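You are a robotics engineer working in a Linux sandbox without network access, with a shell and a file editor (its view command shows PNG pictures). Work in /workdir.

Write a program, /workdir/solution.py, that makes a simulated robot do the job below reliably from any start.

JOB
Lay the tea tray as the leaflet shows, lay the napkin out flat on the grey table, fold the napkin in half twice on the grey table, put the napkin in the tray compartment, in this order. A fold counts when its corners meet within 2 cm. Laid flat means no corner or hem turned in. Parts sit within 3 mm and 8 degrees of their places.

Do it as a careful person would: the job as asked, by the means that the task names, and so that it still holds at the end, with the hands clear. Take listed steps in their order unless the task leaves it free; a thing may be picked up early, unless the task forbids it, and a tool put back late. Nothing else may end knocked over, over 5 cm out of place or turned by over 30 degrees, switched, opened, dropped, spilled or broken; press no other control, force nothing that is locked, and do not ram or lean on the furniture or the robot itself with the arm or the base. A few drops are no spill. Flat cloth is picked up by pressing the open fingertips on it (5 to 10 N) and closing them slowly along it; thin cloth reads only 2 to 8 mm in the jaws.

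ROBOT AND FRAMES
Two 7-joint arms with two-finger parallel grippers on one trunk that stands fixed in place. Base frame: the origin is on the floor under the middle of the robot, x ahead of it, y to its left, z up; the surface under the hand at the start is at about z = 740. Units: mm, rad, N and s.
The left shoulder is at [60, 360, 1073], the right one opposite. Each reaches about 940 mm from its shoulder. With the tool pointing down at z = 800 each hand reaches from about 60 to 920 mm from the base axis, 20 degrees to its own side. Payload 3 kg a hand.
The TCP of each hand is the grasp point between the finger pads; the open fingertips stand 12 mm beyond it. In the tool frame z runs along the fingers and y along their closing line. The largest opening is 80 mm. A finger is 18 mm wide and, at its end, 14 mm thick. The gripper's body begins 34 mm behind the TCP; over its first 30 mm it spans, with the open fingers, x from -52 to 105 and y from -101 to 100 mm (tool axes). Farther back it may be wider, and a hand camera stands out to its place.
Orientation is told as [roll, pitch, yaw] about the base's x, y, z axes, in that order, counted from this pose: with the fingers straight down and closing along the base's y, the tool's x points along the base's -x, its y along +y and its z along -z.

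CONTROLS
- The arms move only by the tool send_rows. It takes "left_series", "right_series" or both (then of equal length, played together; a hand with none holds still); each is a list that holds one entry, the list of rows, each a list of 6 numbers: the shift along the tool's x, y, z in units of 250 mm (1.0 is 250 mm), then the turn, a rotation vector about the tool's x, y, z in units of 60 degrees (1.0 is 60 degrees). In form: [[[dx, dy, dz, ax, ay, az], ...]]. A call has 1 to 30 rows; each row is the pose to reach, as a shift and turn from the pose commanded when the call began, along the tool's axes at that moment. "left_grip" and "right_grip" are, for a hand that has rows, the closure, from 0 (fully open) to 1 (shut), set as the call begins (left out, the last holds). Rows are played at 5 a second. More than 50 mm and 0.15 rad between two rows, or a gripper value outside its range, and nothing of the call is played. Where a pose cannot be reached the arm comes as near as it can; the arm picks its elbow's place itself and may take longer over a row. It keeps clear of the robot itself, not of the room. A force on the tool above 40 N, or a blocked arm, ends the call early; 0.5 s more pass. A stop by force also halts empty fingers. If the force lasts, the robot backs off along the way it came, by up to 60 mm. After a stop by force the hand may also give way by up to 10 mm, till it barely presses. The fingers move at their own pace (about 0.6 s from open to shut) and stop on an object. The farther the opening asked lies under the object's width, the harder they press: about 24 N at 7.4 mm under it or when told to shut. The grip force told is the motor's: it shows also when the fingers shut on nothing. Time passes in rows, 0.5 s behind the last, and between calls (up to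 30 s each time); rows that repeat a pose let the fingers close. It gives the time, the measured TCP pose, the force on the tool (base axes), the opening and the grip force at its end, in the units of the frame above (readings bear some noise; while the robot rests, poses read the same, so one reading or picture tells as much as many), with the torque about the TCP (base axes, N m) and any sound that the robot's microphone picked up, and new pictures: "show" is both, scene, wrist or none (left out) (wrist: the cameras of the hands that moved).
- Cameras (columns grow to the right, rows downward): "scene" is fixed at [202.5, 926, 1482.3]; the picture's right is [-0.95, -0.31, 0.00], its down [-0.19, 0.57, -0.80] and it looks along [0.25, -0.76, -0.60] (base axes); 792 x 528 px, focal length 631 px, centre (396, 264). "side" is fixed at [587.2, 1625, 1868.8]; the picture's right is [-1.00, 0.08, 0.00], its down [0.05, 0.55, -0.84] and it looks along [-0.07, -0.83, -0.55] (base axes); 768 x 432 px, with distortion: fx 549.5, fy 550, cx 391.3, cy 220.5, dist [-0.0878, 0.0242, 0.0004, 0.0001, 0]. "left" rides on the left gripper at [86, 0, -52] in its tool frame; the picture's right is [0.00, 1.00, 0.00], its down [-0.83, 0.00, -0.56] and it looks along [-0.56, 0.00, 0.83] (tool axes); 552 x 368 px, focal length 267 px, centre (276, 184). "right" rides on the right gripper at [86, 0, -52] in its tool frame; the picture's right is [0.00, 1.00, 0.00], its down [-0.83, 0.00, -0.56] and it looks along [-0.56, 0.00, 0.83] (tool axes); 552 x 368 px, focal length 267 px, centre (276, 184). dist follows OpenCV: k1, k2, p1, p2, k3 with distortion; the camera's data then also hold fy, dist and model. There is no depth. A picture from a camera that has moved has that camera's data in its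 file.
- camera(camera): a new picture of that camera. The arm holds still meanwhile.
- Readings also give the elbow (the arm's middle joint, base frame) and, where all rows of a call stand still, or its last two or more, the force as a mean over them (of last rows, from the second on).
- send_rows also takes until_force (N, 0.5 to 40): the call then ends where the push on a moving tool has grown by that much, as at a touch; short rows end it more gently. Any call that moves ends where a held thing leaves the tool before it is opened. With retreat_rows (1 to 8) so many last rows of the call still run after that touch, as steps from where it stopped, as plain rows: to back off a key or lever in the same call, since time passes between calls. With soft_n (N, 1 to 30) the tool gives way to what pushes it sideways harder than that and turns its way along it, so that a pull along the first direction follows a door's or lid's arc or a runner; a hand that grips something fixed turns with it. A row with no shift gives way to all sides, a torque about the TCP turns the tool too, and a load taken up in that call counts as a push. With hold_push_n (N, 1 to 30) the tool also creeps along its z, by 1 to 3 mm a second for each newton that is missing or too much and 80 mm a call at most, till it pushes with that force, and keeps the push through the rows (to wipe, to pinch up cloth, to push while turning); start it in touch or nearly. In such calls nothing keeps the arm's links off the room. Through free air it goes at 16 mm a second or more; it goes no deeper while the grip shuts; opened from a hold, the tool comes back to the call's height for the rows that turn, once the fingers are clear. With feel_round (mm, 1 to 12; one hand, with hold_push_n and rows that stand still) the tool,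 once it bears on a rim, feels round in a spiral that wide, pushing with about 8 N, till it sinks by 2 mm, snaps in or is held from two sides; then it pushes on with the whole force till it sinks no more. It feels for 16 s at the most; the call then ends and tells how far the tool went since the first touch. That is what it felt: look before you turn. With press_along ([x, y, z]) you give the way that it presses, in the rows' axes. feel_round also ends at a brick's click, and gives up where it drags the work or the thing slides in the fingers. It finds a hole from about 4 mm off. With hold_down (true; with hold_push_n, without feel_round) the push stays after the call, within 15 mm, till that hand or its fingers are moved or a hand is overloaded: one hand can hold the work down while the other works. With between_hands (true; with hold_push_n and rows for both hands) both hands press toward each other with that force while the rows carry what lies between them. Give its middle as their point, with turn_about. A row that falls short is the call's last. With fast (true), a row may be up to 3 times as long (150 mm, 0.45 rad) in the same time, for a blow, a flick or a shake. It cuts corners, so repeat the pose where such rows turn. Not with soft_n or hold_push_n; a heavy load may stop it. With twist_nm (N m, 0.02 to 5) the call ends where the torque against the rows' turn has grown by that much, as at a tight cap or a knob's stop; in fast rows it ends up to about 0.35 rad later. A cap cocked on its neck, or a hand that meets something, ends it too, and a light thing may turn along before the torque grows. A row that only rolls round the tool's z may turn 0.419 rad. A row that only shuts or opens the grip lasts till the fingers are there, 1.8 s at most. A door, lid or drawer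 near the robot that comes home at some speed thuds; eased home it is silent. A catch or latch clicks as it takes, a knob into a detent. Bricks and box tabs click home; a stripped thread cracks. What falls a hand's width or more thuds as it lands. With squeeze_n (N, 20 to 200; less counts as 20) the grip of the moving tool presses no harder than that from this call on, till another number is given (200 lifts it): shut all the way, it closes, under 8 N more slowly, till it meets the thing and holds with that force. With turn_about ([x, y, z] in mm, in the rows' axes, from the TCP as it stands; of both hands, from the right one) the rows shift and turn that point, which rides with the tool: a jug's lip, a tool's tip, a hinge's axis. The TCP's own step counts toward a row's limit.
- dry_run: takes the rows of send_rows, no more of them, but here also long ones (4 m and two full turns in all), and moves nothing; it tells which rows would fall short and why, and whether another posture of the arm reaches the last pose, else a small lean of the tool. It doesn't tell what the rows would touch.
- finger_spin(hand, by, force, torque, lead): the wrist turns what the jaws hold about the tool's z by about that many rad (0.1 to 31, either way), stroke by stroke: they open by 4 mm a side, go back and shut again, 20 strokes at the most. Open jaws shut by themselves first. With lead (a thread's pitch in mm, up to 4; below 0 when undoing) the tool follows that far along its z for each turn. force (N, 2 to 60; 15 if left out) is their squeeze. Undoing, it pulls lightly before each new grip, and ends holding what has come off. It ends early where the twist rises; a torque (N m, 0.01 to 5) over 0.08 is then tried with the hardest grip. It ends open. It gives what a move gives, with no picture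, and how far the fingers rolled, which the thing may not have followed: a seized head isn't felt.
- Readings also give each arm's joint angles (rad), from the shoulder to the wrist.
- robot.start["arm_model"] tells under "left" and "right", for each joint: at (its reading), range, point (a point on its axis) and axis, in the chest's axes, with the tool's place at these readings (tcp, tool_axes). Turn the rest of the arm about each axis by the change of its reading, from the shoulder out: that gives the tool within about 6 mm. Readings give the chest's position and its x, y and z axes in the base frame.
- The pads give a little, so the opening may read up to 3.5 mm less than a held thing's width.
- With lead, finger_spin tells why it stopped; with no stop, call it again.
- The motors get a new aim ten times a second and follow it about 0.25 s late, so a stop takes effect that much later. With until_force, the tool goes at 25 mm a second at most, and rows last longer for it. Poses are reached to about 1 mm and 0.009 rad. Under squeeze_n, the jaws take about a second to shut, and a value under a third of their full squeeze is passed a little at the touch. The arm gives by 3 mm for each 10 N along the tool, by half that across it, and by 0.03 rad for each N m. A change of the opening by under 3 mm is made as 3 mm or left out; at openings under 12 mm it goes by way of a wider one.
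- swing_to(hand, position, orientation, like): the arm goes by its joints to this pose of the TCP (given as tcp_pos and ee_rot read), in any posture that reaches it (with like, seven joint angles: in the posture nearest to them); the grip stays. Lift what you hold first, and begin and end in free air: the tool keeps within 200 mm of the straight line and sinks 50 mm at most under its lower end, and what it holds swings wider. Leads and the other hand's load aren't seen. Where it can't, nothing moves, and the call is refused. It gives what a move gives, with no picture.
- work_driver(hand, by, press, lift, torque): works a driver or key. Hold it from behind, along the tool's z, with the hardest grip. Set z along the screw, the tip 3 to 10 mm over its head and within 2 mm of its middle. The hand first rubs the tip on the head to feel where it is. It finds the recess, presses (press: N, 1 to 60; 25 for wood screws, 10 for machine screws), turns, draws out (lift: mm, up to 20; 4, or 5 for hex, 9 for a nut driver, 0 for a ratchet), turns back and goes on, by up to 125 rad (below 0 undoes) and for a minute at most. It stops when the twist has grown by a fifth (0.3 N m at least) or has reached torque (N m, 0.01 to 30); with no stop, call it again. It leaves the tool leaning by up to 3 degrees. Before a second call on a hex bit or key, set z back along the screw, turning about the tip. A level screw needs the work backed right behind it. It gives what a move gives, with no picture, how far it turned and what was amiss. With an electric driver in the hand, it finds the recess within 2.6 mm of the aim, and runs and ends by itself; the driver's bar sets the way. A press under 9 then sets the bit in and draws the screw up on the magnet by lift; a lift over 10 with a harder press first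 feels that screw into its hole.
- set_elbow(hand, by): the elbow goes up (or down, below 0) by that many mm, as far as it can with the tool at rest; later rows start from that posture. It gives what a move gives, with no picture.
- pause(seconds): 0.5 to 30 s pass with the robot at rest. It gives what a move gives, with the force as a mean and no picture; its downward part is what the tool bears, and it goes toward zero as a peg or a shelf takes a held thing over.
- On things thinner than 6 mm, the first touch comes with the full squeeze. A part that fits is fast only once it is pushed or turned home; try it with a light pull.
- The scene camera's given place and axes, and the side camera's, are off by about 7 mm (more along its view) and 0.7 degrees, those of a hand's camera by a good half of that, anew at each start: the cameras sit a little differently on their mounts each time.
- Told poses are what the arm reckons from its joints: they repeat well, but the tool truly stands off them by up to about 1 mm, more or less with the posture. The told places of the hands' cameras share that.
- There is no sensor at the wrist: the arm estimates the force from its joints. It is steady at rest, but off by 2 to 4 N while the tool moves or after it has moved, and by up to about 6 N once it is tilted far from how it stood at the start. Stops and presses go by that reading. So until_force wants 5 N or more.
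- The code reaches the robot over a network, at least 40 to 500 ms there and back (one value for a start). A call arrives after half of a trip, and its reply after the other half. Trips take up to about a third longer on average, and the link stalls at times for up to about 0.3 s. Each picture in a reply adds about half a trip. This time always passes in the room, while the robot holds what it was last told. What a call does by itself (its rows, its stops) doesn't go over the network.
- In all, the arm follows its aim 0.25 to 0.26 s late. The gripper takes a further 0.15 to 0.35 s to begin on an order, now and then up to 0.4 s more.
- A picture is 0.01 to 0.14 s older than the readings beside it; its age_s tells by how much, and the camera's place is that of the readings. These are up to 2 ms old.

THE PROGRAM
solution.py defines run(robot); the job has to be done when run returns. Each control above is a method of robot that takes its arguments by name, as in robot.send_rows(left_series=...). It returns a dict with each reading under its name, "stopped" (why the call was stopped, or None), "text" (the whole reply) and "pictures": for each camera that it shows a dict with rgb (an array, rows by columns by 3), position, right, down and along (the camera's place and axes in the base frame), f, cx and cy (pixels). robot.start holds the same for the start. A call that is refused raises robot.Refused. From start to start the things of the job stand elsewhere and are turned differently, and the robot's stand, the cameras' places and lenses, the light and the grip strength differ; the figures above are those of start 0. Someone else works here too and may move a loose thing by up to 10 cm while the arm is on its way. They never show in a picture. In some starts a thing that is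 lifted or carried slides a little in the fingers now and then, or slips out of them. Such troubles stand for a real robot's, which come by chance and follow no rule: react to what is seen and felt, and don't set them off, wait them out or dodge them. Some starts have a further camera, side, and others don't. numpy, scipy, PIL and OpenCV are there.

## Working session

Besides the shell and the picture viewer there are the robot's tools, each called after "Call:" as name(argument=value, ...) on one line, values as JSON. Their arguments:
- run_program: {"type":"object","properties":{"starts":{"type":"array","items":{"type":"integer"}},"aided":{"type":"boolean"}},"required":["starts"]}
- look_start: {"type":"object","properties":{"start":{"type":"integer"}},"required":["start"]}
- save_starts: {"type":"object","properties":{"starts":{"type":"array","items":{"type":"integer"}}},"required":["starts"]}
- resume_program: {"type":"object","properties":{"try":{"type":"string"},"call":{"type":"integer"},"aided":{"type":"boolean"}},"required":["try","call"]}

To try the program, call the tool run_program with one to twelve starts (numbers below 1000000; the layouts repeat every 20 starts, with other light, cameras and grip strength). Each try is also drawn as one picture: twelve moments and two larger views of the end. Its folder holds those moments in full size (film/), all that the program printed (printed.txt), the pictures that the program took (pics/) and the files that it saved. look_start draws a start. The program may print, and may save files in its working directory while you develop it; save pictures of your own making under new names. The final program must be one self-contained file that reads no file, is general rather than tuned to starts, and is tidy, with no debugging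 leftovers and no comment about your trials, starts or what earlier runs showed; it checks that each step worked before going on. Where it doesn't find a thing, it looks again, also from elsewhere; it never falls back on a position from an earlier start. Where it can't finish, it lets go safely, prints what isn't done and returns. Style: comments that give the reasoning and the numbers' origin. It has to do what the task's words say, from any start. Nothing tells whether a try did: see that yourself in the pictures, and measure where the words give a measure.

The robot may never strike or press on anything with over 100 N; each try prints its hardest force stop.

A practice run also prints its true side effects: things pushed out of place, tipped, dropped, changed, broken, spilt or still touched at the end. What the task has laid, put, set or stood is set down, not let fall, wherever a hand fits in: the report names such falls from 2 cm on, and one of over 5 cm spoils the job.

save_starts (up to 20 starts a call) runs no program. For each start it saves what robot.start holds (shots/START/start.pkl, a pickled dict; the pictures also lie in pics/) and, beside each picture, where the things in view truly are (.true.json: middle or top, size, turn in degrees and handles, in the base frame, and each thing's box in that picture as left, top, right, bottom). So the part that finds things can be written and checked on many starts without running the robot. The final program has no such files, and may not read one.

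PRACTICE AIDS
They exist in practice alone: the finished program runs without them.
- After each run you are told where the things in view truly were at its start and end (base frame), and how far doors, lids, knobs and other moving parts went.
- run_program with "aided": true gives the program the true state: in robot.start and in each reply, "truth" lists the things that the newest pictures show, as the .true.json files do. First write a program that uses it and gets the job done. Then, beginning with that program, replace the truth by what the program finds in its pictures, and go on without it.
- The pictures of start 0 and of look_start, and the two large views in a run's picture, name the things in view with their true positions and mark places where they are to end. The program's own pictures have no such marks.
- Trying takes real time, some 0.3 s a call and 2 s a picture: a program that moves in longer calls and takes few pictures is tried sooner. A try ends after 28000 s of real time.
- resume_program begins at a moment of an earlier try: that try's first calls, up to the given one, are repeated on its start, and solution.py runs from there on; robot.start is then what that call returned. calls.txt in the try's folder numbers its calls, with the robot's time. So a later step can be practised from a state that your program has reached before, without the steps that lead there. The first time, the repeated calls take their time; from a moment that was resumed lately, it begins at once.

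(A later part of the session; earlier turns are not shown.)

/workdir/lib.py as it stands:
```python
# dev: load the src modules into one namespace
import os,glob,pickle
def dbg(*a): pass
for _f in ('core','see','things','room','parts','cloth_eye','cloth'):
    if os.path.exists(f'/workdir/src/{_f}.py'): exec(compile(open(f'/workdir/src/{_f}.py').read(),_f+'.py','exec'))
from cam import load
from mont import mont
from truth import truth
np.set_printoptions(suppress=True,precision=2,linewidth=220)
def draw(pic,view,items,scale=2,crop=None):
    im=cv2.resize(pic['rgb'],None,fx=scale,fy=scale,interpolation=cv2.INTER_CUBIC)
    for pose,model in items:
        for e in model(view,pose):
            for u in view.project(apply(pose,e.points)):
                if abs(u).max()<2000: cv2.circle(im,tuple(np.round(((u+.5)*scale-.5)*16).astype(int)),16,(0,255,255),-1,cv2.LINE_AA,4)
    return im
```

```bash
cd /workdir; cat src/cloth_eye.py src/cloth.py src/xl.py; cat x.sh build.sh src/job.py src/dev.py
```

```text
# ---------------------------------------------------------------- seeing the napkin

NAPKIN = 315.0  # length of its sides
Corner = namedtuple("Corner", "tip inward merit")


def line_through(points):
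    """A point and the direction of the best line through these points, and how far they stray from it."""
    middle = points.mean(0)
    _, spread, axes = np.linalg.svd(points - middle, full_matrices=False)
    return middle, axes[0] * np.sign(axes[0] @ (points[-1] - points[0])), spread[1] / np.sqrt(len(points))


class Sheet:
    """The napkin as it lies, from views on either side of it."""

    def __init__(self, views, middle):
        self.chart = chart = Chart(middle, vec(330, 380), 1.0)
        yellow = [chart.lay(view, view.colour("yellow"), TABLE + 1) for view in views]
        # What stands up shows at a different place in each view, so only what all of them show is under the cloth.
        mask = grown(grown(mean_seen(np.where(np.isnan(yellow), np.nan, np.greater(yellow, 0.5))) > 0.9, 7), -7)
        contours = cv2.findContours(mask.astype(np.uint8), cv2.RETR_EXTERNAL, cv2.CHAIN_APPROX_NONE)[0]
        contour = max(contours, key=cv2.contourArea)
        self.mask = cv2.drawContours(np.zeros(mask.shape, np.uint8), [contour], 0, 1, -1) > 0
        ring = ndimage.gaussian_filter1d(contour[:, 0, ::-1] * chart.cell + chart.origin, 1.5, axis=0, mode="wrap")
        walked = np.cumsum(norm(ring - np.roll(ring, 1, 0)))
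        self.outline = np.column_stack([np.interp(np.arange(1, walked[-1]), walked, column) for column in ring.T])  # anticlockwise, 1 mm apart
        self.spread = self.mask.sum() * (chart.cell / NAPKIN) ** 2
        self.middle = chart.points[self.mask].mean(0)
        self.views = views

    def corner_at(self, index):
        """The corner that the outline makes here; its merit is 1 if two straight hems meet sharply at a right angle."""
        (a, ahead, stray_a), (b, back, stray_b) = (
            line_through(self.outline.take(index + way * np.arange(6, 38), 0, mode="wrap")) for way in (1, -1))
        angle = (bearing(back) - bearing(ahead)) % (2 * np.pi)
        inward = heading(bearing(ahead) + angle / 2)
        if abs(angle - np.pi / 2) > 0.6:
            return Corner(self.outline[index], inward, 0.0)
        tip = a + ahead * ((b - a) @ across(back)) / (ahead @ across(back))
        blunt = norm(self.outline - tip).min()
        flaws = vec((angle - np.pi / 2) / 0.25, stray_a / 1.0, stray_b / 1.0, blunt / 6)
        return Corner(tip if blunt < 6 else self.outline[index], inward, np.exp(-0.5 * flaws @ flaws))

    def corners(self):
        """The outline's corners, the best first."""
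        found = []
        for corner in sorted(map(self.corner_at, range(0, len(self.outline), 2)), key=lambda c: -c.merit):
            if corner.merit > 0.02 and all(norm(corner.tip - other.tip) > 30 for other in found):
                found.append(corner)
        return found

    def extremes(self):
        """The corners of the greatest quadrangle within the outline, anticlockwise."""
        hull = np.sort(cv2.convexHull(self.outline.astype(np.float32), returnPoints=False)[:, 0])
        points = self.outline[hull]
        offsets = points[None] - points[:, None]
        areas = np.einsum("ijk,ilk->ijl", across(offsets), offsets)
        i, j = np.unravel_index(np.ptp(areas, axis=2).argmax(), areas.shape[:2])
        return [self.corner_at(index) for index in np.sort(hull[[i, j, areas[i, j].argmin(), areas[i, j].argmax()]])]


# ---------------------------------------------------------------- handling the napkin

PINCH_OPENING = 44.0
PUSH = 8.0  # the task gives 5 to 10 N


def touching(spot, yaw, lean):
    """The tool's pose at which the fingertips just touch cloth on the table at `spot`."""
    R = attitude(yaw, lean)
    return drawn_back(Pose(at(spot, TABLE + 1.6 + 9 * abs(R[2, 0])), R), TIP)


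class Cloth:
    def __init__(self, room):
        self.room = room
        self.middle = room.napkin[:, :2].mean(0)

    def look(self):
        room = self.room
        self.go({hand: eye_pose(at(self.middle + vec(75, 170 * SIDE[hand]), TABLE), 420) for hand in HANDS}, 80)
        return Sheet([room.look(hand) for hand in HANDS], self.middle)

    def go(self, goals, opening):
        """Both hands through free air, first the one that is not then in the other's way."""
        room = self.room
        goals = {hand: goals.get(hand, LOOKOUT[hand]) for hand in HANDS}
        gaps = {hand: arm_gap({hand: goals[hand], OTHER[hand]: room.pose(OTHER[hand])}, 80) for hand in HANDS}
        leading, following = sorted(HANDS, key=lambda hand: (-gaps[hand], SIDE[hand] * (room.pose(hand).p - goals[hand].p)[1]))
        if gaps[leading] < 40:
            room.go(following, LOOKOUT[following])
        for hand in (leading, following):
            room.go(hand, goals[hand], opening=opening)

    def stance(self, tasks, opening):
        """Hands and poses for tasks (spot, yaws, shift, twist)."""
        obstacles, plans = self.room.obstacles(but="napkin"), []
        for hands in itertools.permutations(HANDS, len(tasks)):
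            options = []
            for hand, (spot, yaws, shift, twist) in zip(hands, tasks):
                own = []
                for yaw, pitch in itertools.product(yaws, (0, 0.25, -0.25, 0.5, -0.5)):
                    path = [touching(spot + s * shift, yaw + s * twist, pitch * heading(yaw + s * twist)) for s in (0, 0.5, 1)]
                    ease = min(comfort(hand, shifted(pose, z * UP)) for pose in path for z in (0, 90))
                    room = min(clearance(pose, opening, obstacles) for pose in path)
                    if ease > 0 and room > 2:
                        own.append((min(ease, 0.7) + min(room, 20) / 20 - 2 * abs(pitch) - 0.05 * yaw_and_lean(hand, path[1])[2], path))
                options.append(sorted(own, key=first)[-6:])
            for choice in itertools.product(*options):
                merit, paths = sum(map(first, choice)), {hand: path for hand, (_, path) in zip(hands, choice)}
                if len(tasks) == 2:
                    gap = min(arm_gap({hand: path[k] for hand, path in paths.items()}, opening) for k in (0, 2))
                    if gap < 10:
                        continue
                    merit += gap / 25
                plans.append((merit, paths))
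        return best_of(plans) if plans else None

    def press(self, poses, opening, push=PUSH):
        room = self.room
        self.go({hand: shifted(pose, 85 * UP) for hand, pose in poses.items()}, None)
        room.move({hand: [shifted(pose, 85 * UP)] * 3 + [shifted(pose, z * UP) for z in (25, 4)] for hand, pose in poses.items()}, opening=opening)
        room.move({hand: shifted(pose, -2 * UP) for hand, pose in poses.items()}, step=2)
        for _ in range(3):
            room.rest(poses, 3, hold_push_n=push)
            if all(room.force(hand)[2] > push - 2.5 for hand in poses):
                break

    def pinch(self, poses, opening=PINCH_OPENING):
        self.press(poses, opening)
        self.room.rest(poses, 2, opening=0, hold_push_n=PUSH)

    def rise(self, hands):
        room = self.room
        room.move({hand: [shifted(room.pose(hand), z * UP) for z in (1, 2, 3, 4, 6, 15, 45, 90)] for hand in hands})

import os,re,glob,json
START=int(os.getcwd().split('start')[-1]) if 'start' in os.getcwd() else 0
def setup(robot,parts=True):
    room=Room(robot)
    for f in sorted(glob.glob('/workdir/runs/*_start%d/out.txt'%START)):
        for l in open(f):
            if l.startswith('MOUNT'): room.mount[l.split()[1]]=vec(*re.search(r'\[(.*?)\]',l).group(1).split())/[1,1,1,57,57,57]
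    if len(room.mount)<2: room.mount={}; room.survey()
    else:
        for h in HANDS: dbg('MOUNT',h,room.mount[h]*[1,1,1,57,57,57])
    T=json.load(open('/workdir/truth.json'))[str(START%20)]
    P=lambda n,dy=0:Pose(at(T[n].get('centre',T[n].get('top')),740),turn(np.radians(T[n]['yaw']+dy)*UP))
    room.table=P('grey table',-90); room.tray=P('tea tray'); room.leaflet=P('leaflet',90)
    if 'white parts board' in T: room.board=P('white parts board',90)
    if parts:
        for p in SEATS:
            if _NAMES[p.name] in T: room.parts[p]=shifted(P(_NAMES[p.name]),8*UP)
    room.napkin=vec(T['napkin']['centre']); c=Cloth(room)
    front=room.table.p[0]-345
    ys=np.arange(-100,300,5.); x=front+195
    ob=np.vstack([apply(room.tray,grid(TRAY_HALF,10)),apply(room.board,grid(BOARD_HALF,10))])[:,:2]
    c.middle=vec(x,ys[np.argmax([abs(ob-vec(x,y)).max(1).min() for y in ys])]); dbg('MID',c.middle)
    return room,c
NS=[0]
def see(c,tag=''):
    SPY.tag='top%d %s'%(NS[0],tag); s=c.look(); SPY.tag=''; NS[0]+=1
    dbg('SEE',NS[0]-1,tag,'call',SPY.n,'spread',s.spread,[(k.tip.round().astype(int).tolist(),round(float(k.merit),2)) for k in s.corners()[:5]]); s.true=SPY.nap()[:,:2]
    return s
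def near(s,k):
    C=[c for c in s.corners() if norm(c.tip-s.true[k])<15]
    return C[0] if C else s.corner_at(norm(s.outline-s.true[k]).argmin())
ALL=np.radians(np.arange(0,360,30))
def drag(c,items,inset=22,push=6):
    # items: (corner, goal tip, goal inward)
    tasks=[(k.tip+inset*k.inward,ALL,g+inset*gi-k.tip-inset*k.inward,wrap(bearing(gi)-bearing(k.inward))) for k,g,gi in items]
    P=c.stance(tasks,0)
    if not P: dbg('NO STANCE',tasks); return
    c.press({h:p[0] for h,p in P.items()},0,push)
    r=c.room
    r.move({h:Pose(at(p[-1].p,r.pose(h).p[2]),p[-1].R) for h,p in P.items()},step=12,hold_push_n=push)
    c.rise(P)
def pic(room,h,tag,k=None):
    SPY.tag=tag; room.robot.camera(camera=h); SPY.tag=''
    dbg('PIC',tag,'call',SPY.n,room.pose(h).p,'w',room.width(h),SPY.truth['napkin']['own_corners'][k] if k is not None else '')
def home(room):
    for h in HANDS: room.swing(h,LOOKOUT[h])
DIAG=heading(np.pi/4+np.arange(4)*np.pi/2)
def handles(s):
    Q=s.extremes(); T=np.array([q.tip for q in Q]); m=T.mean(0)
    k=max(range(4),key=lambda k:np.sum((np.roll(T,-k,0)-m)*DIAG))
    return Q[k:]+Q[:k]
def foothold(s,tip,depth=11):
    P=s.chart.points[ndimage.distance_transform_edt(s.mask)>depth]
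    return P[norm(P-tip).argmin()]
def spread_step(c,s,tried):
    Q=handles(s); T=np.array([q.tip for q in Q]); G=c.middle+DIAG*NAPKIN/2**.5
    out=bearing(T-s.middle); D=G-T
    way=heading(out+np.clip(wrap(bearing(D)-out),-1.0,1.0)); E=way*np.clip(np.sum(D*way,1),0,80)[:,None]
    opts=[]
    for ks in [(k,) for k in range(4)]+list(itertools.combinations(range(4),2)):
        e=E[list(ks)].copy(); gain=0.4*norm(e).sum()
        if len(ks)==2:
            i,j=ks; now=norm(T[j]-T[i]); full=norm(G[j]-G[i]); u=unit(T[j]+e[1]-T[i]-e[0]); then=norm(T[j]+e[1]-T[i]-e[0])
            want=min(max(then,now+30),now+110,full+6)
            mid=(e[0]+e[1])@u/2; aim=(D[i]+D[j])@u/2; slide=np.clip(aim-mid,-abs(want-then)/2,abs(want-then)/2)
            e+=u*(slide+vec(-.5,.5)*(want-then))[:,None]; gain+=want-now
        opts.append((gain*0.35**tried.get(ks,0),ks,e))
    for gain,ks,e in sorted(opts,key=first,reverse=True):
        tasks=[(foothold(s,T[k]),ALL,d,np.clip(wrap(bearing(-DIAG[k])-bearing(Q[k].inward)),-1,1)*min(1,norm(d)/60)) for k,d in zip(ks,e)]
        P=c.stance(tasks,0)
        if P: break
    dbg('PULL',ks,gain,e.round().tolist()); 
    for k in tried: tried[k]*=0.6
    tried[ks]=tried.get(ks,0)+1
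    c.press({h:p[0] for h,p in P.items()},0,6); r=c.room
    r.move({h:Pose(at(p[-1].p,r.pose(h).p[2]),p[-1].R) for h,p in P.items()},step=12,hold_push_n=6)
    c.rise(P)
#!/bin/bash
# usage: x.sh < experiment ; builds solution.py from all modules + helpers + experiment + harness
cd /workdir; cat src/xl.py - > /tmp/exp.py; ./build.sh /tmp/exp.py
#!/bin/bash
# build.sh [jobfile] : dev build with harness
cd /workdir; F=""; for m in core see things room parts cloth_eye cloth; do [ -f src/$m.py ] && F="$F src/$m.py"; done
cat $F ${1:-src/job.py} src/dev.py > solution.py && python3 -m py_compile solution.py && wc -l solution.py


def run(robot):
    room = Room(robot)
    try:
        room.survey()
        TeaSet(room).lay()
        room.overview()
    except Failed as failure:
        print("Not done:", failure)

# ---- dev harness
import pickle as _pk, time as _tm, traceback as _tb
np.set_printoptions(suppress=True,precision=1,linewidth=220)
_out=open('out.txt','w')
def dbg(*a):
    _out.write(' '.join(('%.3g'%x if abs(x)<100 else '%.1f'%x) if isinstance(x,(float,np.floating)) else str(x) for x in a)+'\n'); _out.flush()
class Spy:
    def __init__(s,robot):
        s._r=robot; s.Refused=robot.Refused; s.log=[]; s.n=0; s.tag=''; s.truth={}
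        s.start=robot.start
        if 'left_tcp_pos' not in s.start: s.start=robot.pause(seconds=0.5); s.n+=1
        s.state=s.start; s._t(s.start); s.t0=_tm.time(); s.tl=_tm.process_time()
    def _t(s,r):
        for t in r.get('truth') or []: s.truth[t['name']]=t
    def __getattr__(s,name):
        f=getattr(s._r,name)
        def g(**k):
            cpu=_tm.process_time()-s.tl
            try: r=f(**k)
            except s.Refused as e:
                s.n+=1; dbg('  #%d'%s.n,name,'REFUSED',str(e)[:300]); s.tl=_tm.process_time(); raise
            s.n+=1; s._t(r)
            if 'clock' in r: s.state={a:b for a,b in r.items() if a not in('pictures','truth','text')}
            txt=''
            if 'clock' in r:
                for h in HANDS:
                    if h+'_series' in k or k.get('hand')==h or name=='pause':
                        txt+=' %s%s%s w%.1f F%s'%(h[0].upper(),np.round(r[h+'_tcp_pos'],1).tolist(),np.round(r[h+'_ee_rot'],2).tolist(),r[h+'_width'],r.get(h+'_mean force',r[h+'_force']))
                txt=txt.replace(', ',',')+' t%.1f'%r['clock']
            ex={a:b for a,b in k.items() if 'series' not in a and a not in('position','orientation')}
            bad={a:b for a,b in r.items() if 'reach' in a or 'short' in a or 'sound' in a or 'heard' in a or 'micro' in a}
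            dbg('  #%d'%s.n,name,ex or '',txt,r['stopped'] or '',bad or '','rt%.0f'%(_tm.time()-s.t0),'cpu%.1f'%cpu if cpu>.5 else '')
            for c,p in (r.get('pictures') or {}).items():
                s.log.append(('#%d %s'%(s.n,s.tag),{'pictures':{c:p},'state':s.state,'truth':r.get('truth')}))
            s.tl=_tm.process_time()
            return r
        return g
    def nap(s):
        t=s.truth['napkin']; c=np.array(t['own_corners'])
        dbg('NAP',c.astype(int).tolist(),t['lies_open'],t['top_z'],norm(c-np.roll(c,-1,0)),{k:v for k,v in t.items() if k not in('name','centre','corners','own_corners','lies_open','top_z','box')} or ''); return c
_run=run
def run(robot):
    global SPY
    SPY=Spy(robot)
    try: _run(SPY)
    except Exception:
        dbg(_tb.format_exc()); print(_tb.format_exc()[-80:])
    finally: _pk.dump(SPY.log,open('log.pkl','wb'))
_NAMES={'teapot':'clay teapot','infuser':'tea infuser','lid':'teapot lid','saucer':'cup saucer','cup':'tea cup','tray':'tea tray','board':'white parts board','table':'grey table','leaflet':'leaflet'}
def off(thing,pose):
    if pose is None: return 'none'
    n=thing if isinstance(thing,str) else thing.name; t=SPY.truth.get(_NAMES[n])
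    c=pose.p if isinstance(thing,str) else apply(pose,thing.middle)
    y=np.degrees(bearing(pose.R[:,0])); tl=np.degrees(tilt_of(pose))
    if not t: return '@%s y%.0f t%.0f'%(c,y,tl)
    e=c-vec(*t.get('centre',t.get('top')))
    return '@%s err%s'%(c.round().astype(int),e[:2] if isinstance(thing,str) else e)+(' y%.1f/%.0f'%(y,t['yaw']) if n in('teapot','tray','leaflet') else '')+('' if isinstance(thing,str) else ' t%.1f/%.0f'%(tl,t['tilt']))
```

```bash
cd /workdir; cat src/see.py
```

```text
# ---------------------------------------------------------------- pictures

# The hand camera as told: its place in the tool frame, and its right, down and viewing axes.
CAMERA_PITCH = 0.596
CAMERA = Pose(vec(86, 0, -52), turn([0, -CAMERA_PITCH, 0]) @ turn(np.pi / 2 * UP))
LIGHT, DARK, WARM, CLAY, GREEN, ANY = range(6)  # what falls off across an edge; ANY is light, either way


def apply(pose, points):
    return points @ pose.R.T + pose.p


def local(pose, points):
    return (points - pose.p) @ pose.R


def compose(a, b):
    return Pose(apply(a, b.p), a.R @ b.R)


def inverse(pose):
    return Pose(-pose.p @ pose.R, pose.R.T)


def nudged(pose, change):
    """The pose shifted and turned by six numbers along its own axes."""
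    return compose(pose, Pose(change[:3], turn(change[3:])))


def box(*spans):
    return np.array(list(itertools.product(*spans)), float)


def sample(image, pixels, outside=0.0):
    flat = pixels.reshape(-1, 2)[:, ::-1].T
    return ndimage.map_coordinates(image, flat, np.float32, order=1, cval=outside).reshape(pixels.shape[:-1])


def disc(radius):
    return cv2.getStructuringElement(cv2.MORPH_ELLIPSE, (2 * radius + 1,) * 2)


def grown(mask, by):
    operation = cv2.dilate if by > 0 else cv2.erode
    return operation(mask.astype(np.uint8), disc(abs(by))) > 0


def white_balanced(rgb):
    """Takes the colour cast out: the commonest nearly grey colour is the grey table."""
    image = cv2.GaussianBlur(rgb.astype(np.float32), (0, 0), 0.7) + 1
    pixels = image[::4, ::4].reshape(-1, 3)
    tints = np.log(pixels / pixels[:, 1:2])[pixels[:, 1] >= np.percentile(pixels[:, 1], 25)]
    cast = vec(0.04, 0, -0.04)
    for reach in (0.25, 0.12, 0.06):
        near = norm(tints - cast) < reach
        if near.mean() > 0.03:
            cast = np.median(tints[near], 0)
    return image / np.exp(cast).astype(np.float32)


class View:
    """A hand camera's picture, with its colours sorted and its pose corrected by `mount`."""

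    def __init__(self, picture, mount):
        axes = np.column_stack([picture["right"], picture["down"], picture["along"]])
        self.told = Pose(vec(*picture["position"]), Rotation.from_matrix(axes).as_matrix())
        self.picture = picture
        self.tool = compose(self.told, inverse(CAMERA))
        self.camera = nudged(self.told, mount)
        self.focal, self.centre = picture["f"], vec(picture["cx"], picture["cy"]) - 0.5
        r, g, b = cv2.split(white_balanced(picture["rgb"]))
        light = (r + g + b) / 3
        # The clay channel is weighted so that the tray's wood, like grey, gives nothing.
        # Colour comes out about half as sharp as light, hence the doubling.
        self.channels = (light, -light, 2 * (r - b), 2 * (r - 2.2 * g + 1.2 * b), 2 * (g - r), light)
        self.shape = light.shape
        # Between red (0) and yellow (1), clay lies at 0.2, the tray's wood at 0.44 and the napkin at 0.67.
        self.hue = (g - b) / np.maximum(r - b, 1)
        self.saturation = (r - b) / (r + 12)
        self.greenness = (g - r) / (g + 12)
        self.clear = np.ones(self.shape, bool)

    def project(self, points, camera=None):
        seen = local(camera or self.camera, points)
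        return self.centre + self.focal * seen[..., :2] / np.maximum(seen[..., 2:], 5.0)

    def on_level(self, pixels, z):
        rays = at((pixels - self.centre) / self.focal, 1.0) @ self.camera.R.T
        return self.camera.p + rays * (z - self.camera.p[2]) / np.minimum(rays[..., 2:], -0.02)

    def covered_by(self, points):
        mask = np.zeros(self.shape, np.uint8)
        cv2.fillConvexPoly(mask, cv2.convexHull(np.round(self.project(points)).astype(np.int32)), 1)
        return mask > 0

    def hide(self, points):
        self.clear &= ~grown(self.covered_by(points), 3)

    def hide_fingers(self, opening):
        tip = box((-9.5, 9.5), (0, 14.5), (-6.5, 12))
        shank = np.vstack([box((-9.5, 9.5), (4, 14.5), [-6]), box((-11, 11), (8, 27), (-22, -45))])
        for piece, side in itertools.product((tip, shank), (-1, 1)):
            self.hide(apply(self.tool, (piece + vec(0, opening / 2, 0)) * vec(1, side, 1)))
        return self

    def shows(self, points):
        return sample(self.clear, self.project(points)) > 0.99

    def colour(self, name):
        if name == "green":
            return self.clear & (self.greenness > 0.09)
        if name == "black":
            surround = cv2.morphologyEx(self.channels[LIGHT], cv2.MORPH_CLOSE, np.ones((121, 121), np.uint8))
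            return self.clear & (self.channels[LIGHT] < 0.55 * surround) & (self.saturation < 0.25) & (self.greenness < 0.06)
        if name == "steel":
            # Steel mirrors the grey table and shows only by its sharp lights and darks.
            contrast = cv2.morphologyEx(np.log(self.channels[LIGHT]), cv2.MORPH_GRADIENT, disc(3))
            return grown(self.clear & (self.saturation < 0.3), -5) & (contrast > 0.25)
        low, high, least = {"clay": (-0.2, 0.32, 0.28), "wood": (0.32, 0.55, 0.27), "yellow": (0.55, 0.95, 0.3)}[name]
        tinted = self.clear & (self.hue > low) & (self.hue < high)
        mask = tinted & (self.saturation > least)
        if name == "yellow":  # where two pale stripes cross, the napkin's saturation is down to 0.12
            mask |= tinted & grown(mask, 6) & (self.saturation > np.maximum(0.35 * cv2.dilate(self.saturation, disc(2)), 0.07))
        return mask


# ---------------------------------------------------------------- fitting models to edges

# Points of a model's edges in its own frame, for each the direction in the picture
# in which its channel falls off, and that channel.
Edges = namedtuple("Edges", "points normals channel")


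def edges_of(view, pose, points, tangents, outward, channel):
    """Edges from points along curves; `outward` tells the side on which the channel is lower."""
    pixels, ahead, out = (view.project(apply(pose, p)) for p in (points, points + tangents, points + outward))
    normals = across(unit(ahead - pixels))
    return Edges(points, normals * np.sign(np.sum(normals * (out - pixels), -1))[:, None], channel)


def line_edges(view, pose, a, b, outward, channel, count):
    points = a + np.linspace(0.06, 0.94, count)[:, None] * (b - a)
    return edges_of(view, pose, points, unit(b - a), outward, channel)


def circle(radius, z, count=48):
    return at(radius * heading(np.arange(count) * 2 * np.pi / count), z)


def circle_edges(view, pose, centre, radius, outward, channel):
    spokes = circle(1.0, 0.0, 36)
    return edges_of(view, pose, centre + radius * spokes, np.cross(UP, spokes), outward * spokes, channel)


def fall_off(view, edges, pixels, offsets, over=1.5):
    """How far the edges' channel falls within `over` px at each of `offsets` along the normals, and if that is in view."""
    spots = pixels[..., None, :] + offsets[:, None] * edges.normals[:, None, :]
    half = over / 2 * edges.normals[:, None, :]
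    image = view.channels[edges.channel]
    fall = sample(image, spots - half, np.nan) - sample(image, spots + half, np.nan)
    visible = np.isfinite(fall) & (sample(view.clear, spots) > 0.5)
    fall = np.where(visible, fall, 0.0)
    return (abs(fall) if edges.channel == ANY else fall), visible


def scan(views, pose, model, shifts, over=4.0):
    """Tries the model at each of `shifts` from `pose`; gives the best score (0 to 1) and pose."""
    score, count = np.zeros(len(shifts)), np.zeros(len(shifts))
    for view in views:
        for edges in model(view, pose):
            pixels = view.project(apply(pose, edges.points) + shifts[:, None])
            fall, visible = fall_off(view, edges, pixels, np.zeros(1), over)
            score += (fall / (abs(fall) + 10)).sum((1, 2))
            count += (0.25 + 0.75 * visible).sum((1, 2))  # what is out of sight counts a little against it
    best = np.argmax(score / count)
    return score[best] / count[best], shifted(pose, shifts[best])


def find_edges(view, pose, edges, reach):
    """The nearest clear edge within `reach` px of each model point: its pixel and a weight."""
    pixels = view.project(apply(pose, edges.points))
    offsets = np.arange(-reach - 0.5, reach + 0.6, 0.5)
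    fall, visible = fall_off(view, edges, pixels, offsets)
    before, here, after = fall[:, :-2], fall[:, 1:-1], fall[:, 2:]
    peaks = (here > before) & (here >= after) & visible[:, :-2] & visible[:, 2:]
    merit = np.where(peaks, np.sqrt(np.maximum(here, 0)) * np.exp(-0.7 * (offsets[1:-1] / reach) ** 2), 0)
    best = np.arange(len(pixels)), merit.argmax(1)
    between_samples = 0.25 * (before[best] - after[best]) / np.minimum((before - 2 * here + after)[best], -1e-6)
    found = pixels + (offsets[1:-1][best[1]] + np.clip(between_samples, -0.25, 0.25))[:, None] * edges.normals
    # Grain makes steps of up to 2 grey levels.
    return found, np.clip((here[best] - 2) / 5, 0, 1) * (merit[best] > 0) * visible[:, len(offsets) // 2]


def edge_misfit(views, poses, model, reach):
    """Matches a model to each view; gives a function from new poses and cameras to the misses in px."""
    matches = []
    for view, pose in zip(views, poses):
        groups = [(edges.points, edges.normals, *find_edges(view, pose, edges, reach)) for edges in model(view, pose)]
        matches.append([np.concatenate(column) for column in zip(*groups)])

    def misses(new_poses, cameras):
        return np.concatenate([
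            weight * np.sum((view.project(apply(pose, points), camera) - found) * normals, -1)
            for view, pose, camera, (points, normals, found, weight) in zip(views, new_poses, cameras, matches)])
    return misses


def solve(misses, start, spread, reach):
    """Robust least squares of `misses`, with each unknown expected within its `spread` of zero."""
    softness = 0.2 + 0.2 * reach

    def cost(x):
        miss = misses(x * spread) / softness
        return np.concatenate([softness * np.sign(miss) * np.sqrt(np.log1p(miss ** 2)), x])
    return least_squares(cost, start / spread, method="lm", max_nfev=25 * len(start), ftol=1e-5).x * spread


def fit(views, pose, model, spread, reaches):
    """The pose near `pose` at which the model's edges lie on those of the pictures."""
    change = np.zeros(6)
    for reach in reaches:
        misses = edge_misfit(views, [nudged(pose, change)] * len(views), model, reach)
        change = solve(lambda x: misses([nudged(pose, x)] * len(views), [view.camera for view in views]),
                       change, spread, reach)
    return nudged(pose, change)


def agreement(views, pose, model):
    """The share of the model's visible edges that the pictures bear out, and the share that is visible."""
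    borne, shown = [], []
    for view in views:
        for edges in model(view, pose):
            points = apply(pose, edges.points)
            slack = 0.9 + 0.5 * view.focal / norm(pose.p - view.camera.p)  # about a pixel, and half a mm
            found, weight = find_edges(view, pose, edges, round(slack) + 2)
            borne.append(weight * (norm(found - view.project(points)) < slack))
            shown.append(view.shows(points))
    borne, shown = np.concatenate(borne), np.concatenate(shown)
    return borne[shown].sum() / max(shown.sum(), 20), shown.mean()


# ---------------------------------------------------------------- the table from above


class Chart:
    """A grid over part of the table, on which pictures are laid as if seen from straight above."""

    def __init__(self, middle, half, cell):
        self.origin, self.cell = middle[:2] - half, cell
        self.points = np.stack(np.meshgrid(*map(np.arange, self.origin, middle[:2] + half, [cell] * 2), indexing="ij"), -1)

    def lay(self, view, image, z):
        """The picture at the level z; nan where the camera did not see that."""
        return sample(np.where(view.clear, image, np.nan), view.project(at(self.points, z)), np.nan)

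    def share(self, views, colour, z):
        """The share of the views that show this colour, of those that show the place."""
        return mean_seen([self.lay(view, view.colour(colour), z) for view in views])

    def read(self, layer, points):
        return sample(layer, ((points[..., :2] - self.origin) / self.cell)[..., ::-1])

    def slopes(self, views, z):
        """For each view, the relative rise of the light from cell to cell."""
        return np.array([np.stack(np.gradient(np.log(self.lay(view, view.channels[LIGHT], z))), -1) for view in views])

    def around(self, layer, offsets):
        """For each cell, the mean of the layer at these offsets from it."""
        cells = np.round(offsets[:, :2] / self.cell).astype(int)
        reach = abs(cells).max(0)
        kernel = np.zeros(2 * reach + 1, np.float32)
        kernel[tuple((cells + reach).T)] = 1
        return cv2.filter2D(layer.astype(np.float32), -1, kernel / kernel.sum(), borderType=cv2.BORDER_CONSTANT)

    def rising(self, slopes, way):
        """Where the light rises sharply in the direction `way`, to within a cell; shadows' flanks stay under 2%."""
        rise = mean_seen(np.clip((slopes @ way[:2].astype(np.float32) - 0.02) / 0.04, 0, 1))
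        return cv2.dilate(rise, disc(1))

    def outline(self, slopes, half, R):
        """How well each cell suits as the middle of a bright rectangle; the root favours evidence on every side."""
        return np.mean([np.sqrt(0.01 + self.around(self.rising(slopes, -R @ outward), np.linspace(*ends, 200) @ R.T))
                        for outward, _, ends in sides(half)], 0)

    def best_pose(self, score, degrees):
        """The level pose, turned by one of `degrees`, at which the layer score(rotation) is highest."""
        found = []
        for R in (turn(np.radians(angle) * UP) for angle in degrees):
            layer = score(R)
            best = np.unravel_index(layer.argmax(), layer.shape)
            found.append((layer[best], Pose(at(self.points[best], TABLE), R)))
        return best_of(found)


def sides(half):
    """For each side of a rectangle: its outward direction, its distance from the middle and its two ends."""
    for outward in circle(1.0, 0.0, 4).round():
        middle, along = outward * at(half, 0), np.cross(UP, outward) * at(half, 0)
        yield outward, norm(middle), np.array([middle - along, middle + along])


def grid(half, step):
    """Points that fill a level rectangle, at most `step` apart."""
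    return box(*(np.linspace(-h, h, 2 * int(np.ceil(h / step)) + 1) for h in half), [0])


def outside(pose, half, points):
    """How far points lie outside a level rectangle; below zero within it."""
    beyond = abs(local(pose, at(points, pose.p[2]))[..., :2]) - half
    return norm(np.maximum(beyond, 0)) + np.minimum(beyond.max(-1), 0)


def mean_seen(layers):
    return np.nansum(layers, 0) / np.maximum(np.isfinite(layers).sum(0), 1)


def first(entry):
    return entry[0]


def best_of(scored):
    return max(scored, key=first)[1]
```

```bash
cd /workdir; cat tops.py zoom.py shown.py lg.sh ed.py; for s in 2 14 4; do grep -n -i -E "force|blocked|reach" runs/028_start$s/out.txt | cut -c1-330; done
```

```text
# tops.py RUN [starts] [sel] [scale] : ortho pictures of the napkin at every 'top' look -> v/a.jpg
import sys,re
exec(open('/workdir/lib.py').read())
def mounts(d):
    m={}
    for l in open(d+'/out.txt'):
        if l.startswith('MOUNT'):
            m[l.split()[1]]=np.array([float(x) for x in re.search(r'\[(.*?)\]',l).group(1).split()])/[1,1,1,57,57,57]
    return m
def pairs(d):
    L=pickle.load(open(d+'/log.pkl','rb')); M=mounts(d); G={}
    for n,r in L:
        if ' top' in n:
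            h,p=list(r['pictures'].items())[0]; t=[t for t in r['truth'] or [] if t['name']=='napkin']
            G.setdefault(n.split(' ',1)[1],[]).append((h,p,r['state'][h+'_width'],t[0] if t else None,n.split()[0]))
    return M,G
def views_of(M,g): return [View(p,M.get(h,np.zeros(6))).hide_fingers(w) for h,p,w,t,n in g]
if __name__=='__main__':
    run=sys.argv[1]; D=sorted(glob.glob(f'/workdir/runs/{run}_start*'),key=lambda d:int(d.split('start')[1]))
    if len(sys.argv)>2 and sys.argv[2]: D=[f'/workdir/runs/{run}_start{s}' for s in sys.argv[2].split(',')]
    sel=sys.argv[3] if len(sys.argv)>3 and sys.argv[3] else ':'; sc=float(sys.argv[4]) if len(sys.argv)>4 else 0.55
    rows=[]
    for d in D:
        M,G=pairs(d); row=[]
        for tag,g in eval('list(G.items())['+sel+']'):
            V=views_of(M,g); t=g[0][3] or g[-1][3]
            big=Chart(vec(500,50),vec(300,450),6.); m=big.points[big.share(V,'yellow',741)>.9]
            mid=np.median(m,0) if len(m) else vec(450,100)
            if t: mid=(vec(*t['corners']).mean(0))[:2] if 'corners' in t else vec(*t['centre'])[:2]
            ch=Chart(mid,vec(215,215),1/sc); ims=[]
            for v in V:
                px=v.project(at(ch.points,741)).astype(np.float32); ims.append(cv2.remap(v.picture['rgb'],px[...,0],px[...,1],cv2.INTER_CUBIC))
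            im=np.ascontiguousarray(np.clip(ims[-1]*(150/np.percentile(ims[-1][...,2],85)),0,255).astype(np.uint8)[::-1,::-1]); N=int(430*sc); im=im[:N,:N].copy()
            if t:
                for k,c in enumerate(t['own_corners']):
                    u=((mid-c[:2]+215)*sc)[::-1].astype(int); cv2.circle(im,tuple(u),2,(255,0,0),-1); cv2.putText(im,str(k)+('^%d'%(c[2]-741) if c[2]>744 else ''),tuple(u+3),0,.35,(200,0,0),1)
            cv2.putText(im,d.split('start')[1]+g[-1][4]+' '+tag[3:]+(' %.2f'%t['lies_open'] if t else ''),(2,11),0,.4,(0,255,255),1)
            row.append(im)
        rows.append(row)
    cols=int(sys.argv[5]) if len(sys.argv)>5 else 0
    if cols: f=sum(rows,[]); rows=[f[i:i+cols] for i in range(0,len(f),cols)]
    n=max(map(len,rows)); z=np.zeros((N,N,3),np.uint8)
    cv2.imwrite('/workdir/v/a.jpg',np.vstack([np.hstack(r+[z]*(n-len(r))) for r in rows])[...,::-1],[1,88])
# zoom.py half scale RUN_N:call:corner ...  ortho crops round true corners
import sys
sys.argv,A=sys.argv[:1],sys.argv[1:]
__name__='x'; exec(open('/workdir/tops.py').read())
half,sc=float(A[0]),float(A[1]); ims=[];lab=[]
for a in A[2:]:
    run,calls,ks=a.split(':'); d='/workdir/runs/'+run.replace('_','_start'); M=mounts(d); L=pickle.load(open(d+'/log.pkl','rb'))
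    for call in calls.split(','):
      for n,r in L:
        if n.split()[0]=='#'+call:
          for k in ks:
            h,p=list(r['pictures'].items())[0]; v=View(p,M[h]); C=vec(*[t for t in r['truth'] if t['name']=='napkin'][0]['own_corners'])
            c=C[int(k)] if k!='m' else C.mean(0)
            ch=Chart(c,vec(half,half),1/sc); px=v.project(at(ch.points,741)).astype(np.float32)
            im=cv2.remap(p['rgb'],px[...,0],px[...,1],cv2.INTER_CUBIC); im=np.ascontiguousarray(np.clip(im*(160/np.percentile(im[...,2],85)),0,255).astype(np.uint8)[::-1,::-1])
            for q in C: cv2.circle(im,tuple((((c-q)[1::-1]+half)*sc).astype(int)),2,(255,0,0),-1)
            ims.append(im[:int(2*half*sc),:int(2*half*sc)]); lab.append(f'{run}#{call}:{k}')
mont(ims,min(len(ims),int(1560/(2*half*sc))),'/workdir/v/a.jpg',1,lab)
# shown.py COLS SCALE RUN_startN:call,call ...  -> v/a.jpg   (pictures by call number)
import sys,pickle
from mont import *
ims=[];lab=[]
for a in sys.argv[3:]:
    run,calls=a.split(':'); L=pickle.load(open('/workdir/runs/'+run.replace('_','_start')+'/log.pkl','rb'))
    for c in calls.split(','):
        for n,r in L:
            k=int(n.split()[0][1:])
            if ('-' in c and int(c.split('-')[0])<=k<=int(c.split('-')[1])) or ('-' not in c and k==int(c)):
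                cam,p=list(r['pictures'].items())[0];im=p['rgb']
                im=im[::-1,::-1] if cam in('left','right') else cv2.resize(im,(552,368),interpolation=cv2.INTER_AREA)
                ims.append(np.ascontiguousarray(im));lab.append(f'{run} {cam} {n}')
mont(ims,int(sys.argv[1]),'v/a.jpg',float(sys.argv[2]),lab)
#!/bin/bash
# lg.sh RUN_startN [grep pattern]
grep -v '^  #\|   spot' /workdir/runs/$1/out.txt | sed 's/array//g; s/np.float64//g; s/  */ /g; s/\(\.[0-9][0-9]\)[0-9]*/\1/g; s/\[ /[/g' | grep -E "${2:-.}" | cut -c1-${3:-190}
def ed(f,*pairs):
    p='/workdir/src/'+f+'.py'; s=open(p).read()
    for a,b in zip(pairs[::2],pairs[1::2]):
        if isinstance(a,tuple):
            i=s.index(a[0]); j=s.index(a[1],i) if a[1] else len(s); s=s[:i]+b+s[j:]
        else:
            assert s.count(a)==1,(s.count(a),a); s=s.replace(a,b)
    open(p,'w').write(s)
87:  #69 send_rows {'hold_push_n': 6}  L[344.0,236.2,755.8][0.0,0.25,-0.53] w0.0 F[-1.46,-0.71,15.12] R[343.6,0.1,754.0][0.0,0.0,1.57] w0.0 F[-0.41,-0.23,4.98] t137.4 stopped in row 2 (left hand): the force on the tool passed its limit at 40 N (the readings are from after the stop); the commanded pose is now the measured one  rt
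98:  #77 swing_to {'hand': 'left', 'like': [np.float64(1.0317523414752334), 0.3, 0.0, 2.0, 0.0, 0.8, np.float64(-1.0626427609179623)]}  L[329.4,117.4,890.8][-0.23,0.25,-1.43] w79.7 F[0.4,1.2,1.0] t157.7 stopped (left hand): the force on the tool passed its limit at 40 N (the readings are from after the stop); the commanded pose 
99:  #78 send_rows   L[313.4,102.2,930.9][-0.21,0.17,-1.55] w79.7 F[-0.6,-0.7,1.6] t159.3 stopped in row 4 (left hand): the arm was blocked (arm near the other arm); the commanded pose is now the measured one {'left hand out of reach, approached as far as the arm can': 'row 4 (row 4: the arm would meet the other arm; short by 9.
33:  #23 send_rows   L[447.7,238.9,924.0][-0.0,0.37,-0.0] w79.6 F[0.3,-0.3,1.4] t50.5  {'left hand out of reach, approached as far as the arm can': 'row 7 (row 7: the arm would meet the other arm; short by 37.0 mm and 0.035 rad)'} rt73 
35:  #25 send_rows   L[447.9,239.0,924.0][-0.0,0.37,-0.0] w79.6 F[0.3,-0.3,1.3] t52.1  {'left hand out of reach, approached as far as the arm can': 'row 2 (row 2: the arm would meet the other arm; short by 29.0 mm and 0.035 rad)'} rt75 
```

```bash
cd /workdir; sed -n 76,104p runs/028_start2/out.txt | sed "s/'like': \[[^]]*\]//" | cut -c1-260; echo; grep -n -B8 -A3 "passed its limit" runs/028_start14/out.txt | sed "s/'like': \[[^]]*\]//" | cut -c1-260; echo; sed -n 22,40p runs/028_start4/out.txt | sed "s/'like': \[[^]]*\]//" | cut -c1-260
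```

```text
  #61 camera {'camera': 'left'}    rt250 
  #62 camera {'camera': 'right'}    rt250 
SEE 4  call 62 spread 0.908 [([636, -52], 0.82), ([330, 250], 0.78), ([621, 256], 0.69), ([326, 0], 0.6)]
NAP [[327, 0, 741], [355, 242, 741], [618, 254, 757], [635, -51, 741]] 0.84 772.0 [243.6 263.8 305.9 312.2] 
PULL (1, 2) 55.2 [[-3.0, 8.0], [-5.0, -49.0]]
  #63 swing_to {'hand': 'left', }  L[343.0,236.7,890.1][0.0,0.25,-0.52] w80.2 F[-0.3,-0.7,0.8] t126.8   rt257 cpu1.2
  #64 send_rows   L[343.9,236.3,840.3][0.0,0.26,-0.53] w80.2 F[1.6,0.1,0.8] t128.4   rt259 
  #65 swing_to {'hand': 'right', }  R[343.2,-1.4,889.6][0.0,0.0,1.57] w80.2 F[-0.6,-0.7,-0.4] t131.5   rt263 
  #66 send_rows   R[342.9,-0.7,839.2][0.0,0.0,1.57] w80.2 F[-0.7,-1.1,1.0] t133.0   rt264 
  #67 send_rows {'left_grip': 1.0, 'right_grip': 1.0}  L[344.5,236.0,759.4][-0.0,0.25,-0.52] w0.0 F[1.2,-0.1,2.1] R[343.0,-0.6,757.7][-0.0,-0.0,1.57] w0.0 F[-0.2,-0.4,1.0] t134.9   rt268 
  #68 send_rows   L[343.8,236.0,755.6][0.0,0.25,-0.53] w0.0 F[-0.4,0.2,18.2] R[343.7,-0.1,753.7][0.0,0.0,1.57] w0.0 F[-0.6,-0.2,5.2] t136.3   rt275 
  #69 send_rows {'hold_push_n': 6}  L[344.0,236.2,755.8][0.0,0.25,-0.53] w0.0 F[-1.46,-0.71,15.12] R[343.6,0.1,754.0][0.0,0.0,1.57] w0.0 F[-0.41,-0.23,4.98] t137.4 stopped in row 2 (left hand): the force on the tool passed its limit at 40 N (the readings are f
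  #70 send_rows {'hold_push_n': 6}  L[340.9,244.1,755.9][0.0,0.25,-0.53] w0.0 F[0.6,-2.3,2.2] R[338.8,-49.0,753.7][-0.01,-0.0,1.91] w0.0 F[-0.8,2.7,7.9] t139.1   rt286 
  #71 send_rows   L[342.0,244.0,845.4][0.0,0.24,-0.53] w0.0 F[0.8,-0.9,-1.1] R[339.2,-50.1,841.0][-0.0,-0.0,1.9] w0.0 F[-0.1,0.0,-0.5] t141.4   rt293 
  #72 send_rows {'left_grip': 0.0}  L[341.6,244.0,890.4][-0.0,0.25,-0.53] w79.4 F[0.4,0.0,0.6] t142.7   rt295 
  #73 swing_to {'hand': 'left', }  L[602.0,269.6,1068.5][0.0,0.6,0.0] w79.4 F[1.2,-1.3,0.8] t145.8   rt299 
  #74 send_rows {'right_grip': 0.0}  R[338.5,-50.3,890.3][0.0,-0.0,1.91] w79.8 F[-0.2,0.6,-0.7] t147.0   rt301 
  #75 swing_to {'hand': 'right', }  R[601.8,-70.1,1069.3][0.0,0.59,-0.0] w79.8 F[-1.0,1.6,-1.5] t150.3   rt305 
  #76 camera {'camera': 'left'}    rt306 
  #77 camera {'camera': 'right'}    rt307 
SEE 5  call 77 spread 0.955 [([634, -48], 0.76), ([621, 261], 0.71), ([317, -54], 0.67), ([328, 253], 0.63)]
NAP [[317, -54, 741], [353, 247, 741], [618, 258, 757], [632, -49, 741]] 0.88 764.0 [303.1 265.7 307.7 315. ] 
PULL (0, 1) 36.5 [[24.0, -3.0], [-3.0, 3.0]]
  #78 send_rows   L[610.2,248.9,838.8][0.0,0.0,-1.05] w79.4 F[2.1,-0.5,1.5] t155.6   rt314 cpu1.3
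  #79 swing_to {'hand': 'right', }  R[338.3,243.7,890.2][0.0,0.0,2.62] w79.8 F[-0.3,-0.1,-0.3] t159.2   rt318 
  #80 send_rows   R[339.3,242.4,838.2][0.0,0.0,2.62] w79.8 F[-1.3,-0.7,0.1] t160.8   rt321 
  #81 send_rows {'left_grip': 1.0, 'right_grip': 1.0}  L[610.8,249.4,756.9][-0.0,0.0,-1.04] w0.0 F[0.8,-1.0,0.2] R[339.3,242.8,757.6][-0.0,-0.0,2.62] w0.0 F[-0.3,0.8,0.0] t162.7   rt324 
  #82 send_rows   L[612.2,248.2,754.1][0.0,-0.0,-1.05] w0.0 F[0.8,-0.2,4.9] R[339.1,243.7,754.3][-0.0,-0.0,2.62] w0.0 F[-0.4,1.3,3.2] t164.2   rt330 
  #83 send_rows {'hold_push_n': 6}  L[612.3,248.0,754.1][0.0,-0.0,-1.05] w0.0 F[0.66,0.13,5.51] R[339.1,244.7,754.2][-0.0,0.0,2.62] w0.0 F[-0.83,-0.14,5.71] t165.4   rt335 

90-  #72 send_rows {'right_grip': 0.0}  R[284.9,9.4,890.2][0.0,0.0,2.45] w80.0 F[0.5,1.8,0.7] t146.4   rt268 
91-  #73 swing_to {'hand': 'right', }  R[551.7,-10.6,1068.4][-0.0,0.6,-0.0] w80.0 F[-0.1,0.7,0.7] t150.0   rt273 
92-  #74 camera {'camera': 'left'}    rt274 
93-  #75 camera {'camera': 'right'}    rt275 
94-SEE 5  call 75 spread 0.868 [([284, 320], 0.77), ([526, 12], 0.75), ([238, 32], 0.64), ([601, 320], 0.51)]
95-NAP [[238, 32, 741], [285, 320, 741], [602, 319, 743], [527, 14, 741]] 0.81 761.0 [291.8 317.  314.1 289.6] 
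96-PULL (2, 3) 70.9 [[34.0, -31.0], [66.0, -9.0]]
97-  #76 send_rows   R[520.2,25.5,839.0][-0.01,0.0,1.58] w80.0 F[0.3,0.8,0.7] t155.4   rt282 cpu1.1
98:  #77 swing_to {'hand': 'left', }  L[329.4,117.4,890.8][-0.23,0.25,-1.43] w79.7 F[0.4,1.2,1.0] t157.7 stopped (left hand): the force on the tool passed its limit at 40 N (the readings are from after the stop); the commanded pose is now the measured one  rt2
99-  #78 send_rows   L[313.4,102.2,930.9][-0.21,0.17,-1.55] w79.7 F[-0.6,-0.7,1.6] t159.3 stopped in row 4 (left hand): the arm was blocked (arm near the other arm); the commanded pose is now the measured one {'left hand out of reach, approached as far as the 
100-  #79 swing_to {'hand': 'left', }  L[251.8,39.1,889.2][0.0,0.0,-2.09] w79.7 F[1.3,1.6,-1.4] t160.9   rt290 
101-  #80 send_rows   L[252.1,39.0,839.3][0.0,0.0,-2.09] w79.7 F[1.1,1.8,-0.2] t162.4   rt291 

  #16 swing_to {'hand': 'left', }  L[551.7,325.1,1069.2][0.0,0.6,0.0] w79.6 F[-0.1,-0.5,0.9] t34.8   rt54 
  #17 send_rows {'right_grip': 0.0}  R[551.7,-15.3,1068.2][0.0,0.59,0.0] w79.9 F[0.2,-0.5,-0.8] t39.5   rt57 
  #18 camera {'camera': 'left'}    rt58 
  #19 camera {'camera': 'right'}    rt59 
SEE 1  call 19 spread 0.4 [([417, 10], 0.81), ([542, -49], 0.78), ([374, 201], 0.66), ([540, 154], 0.47), ([625, -12], 0.04)]
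NAP [[390, 80, 741], [381, 197, 741], [539, 156, 743], [542, -48, 741]] 0.39 800.0 [117.3 163.2 204.  198.7] 
PULL (0, 1) 125.2 [[15.0, 79.0], [-52.0, 61.0]]
  #20 swing_to {'hand': 'right', }  R[612.1,110.0,889.6][0.0,-0.5,1.05] w79.9 F[-1.2,0.3,-0.7] t46.0   rt67 cpu2.4
  #21 send_rows   R[611.9,109.8,841.5][-0.01,-0.5,1.05] w79.9 F[-0.8,0.4,1.2] t47.6   rt69 
  #22 swing_to REFUSED it found no way there; nothing moved
NO CLEAR ROUTE 0.551 [np.float64(0.40947622832593006), np.float64(-0.37968987355612377), np.float64(-0.18259036106738408), np.float64(-0.18259036106738408), np.float64(-0.17720926222893355), np.float64(-0.17720926222893355), np.float64(-0.17966255378668236), n
  #23 send_rows   L[447.7,238.9,924.0][-0.0,0.37,-0.0] w79.6 F[0.3,-0.3,1.4] t50.5  {'left hand out of reach, approached as far as the arm can': 'row 7 (row 7: the arm would meet the other arm; short by 37.0 mm and 0.035 rad)'} rt73 
  #24 swing_to REFUSED it found no way there; nothing moved
  #25 send_rows   L[447.9,239.0,924.0][-0.0,0.37,-0.0] w79.6 F[0.3,-0.3,1.3] t52.1  {'left hand out of reach, approached as far as the arm can': 'row 2 (row 2: the arm would meet the other arm; short by 29.0 mm and 0.035 rad)'} rt75 
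Traceback (most recent call last):
  File "solution.py", line 1576, in run
    try: _run(SPY)
         ~~~~^^^^^
  File "solution.py", line 1529, in run
```

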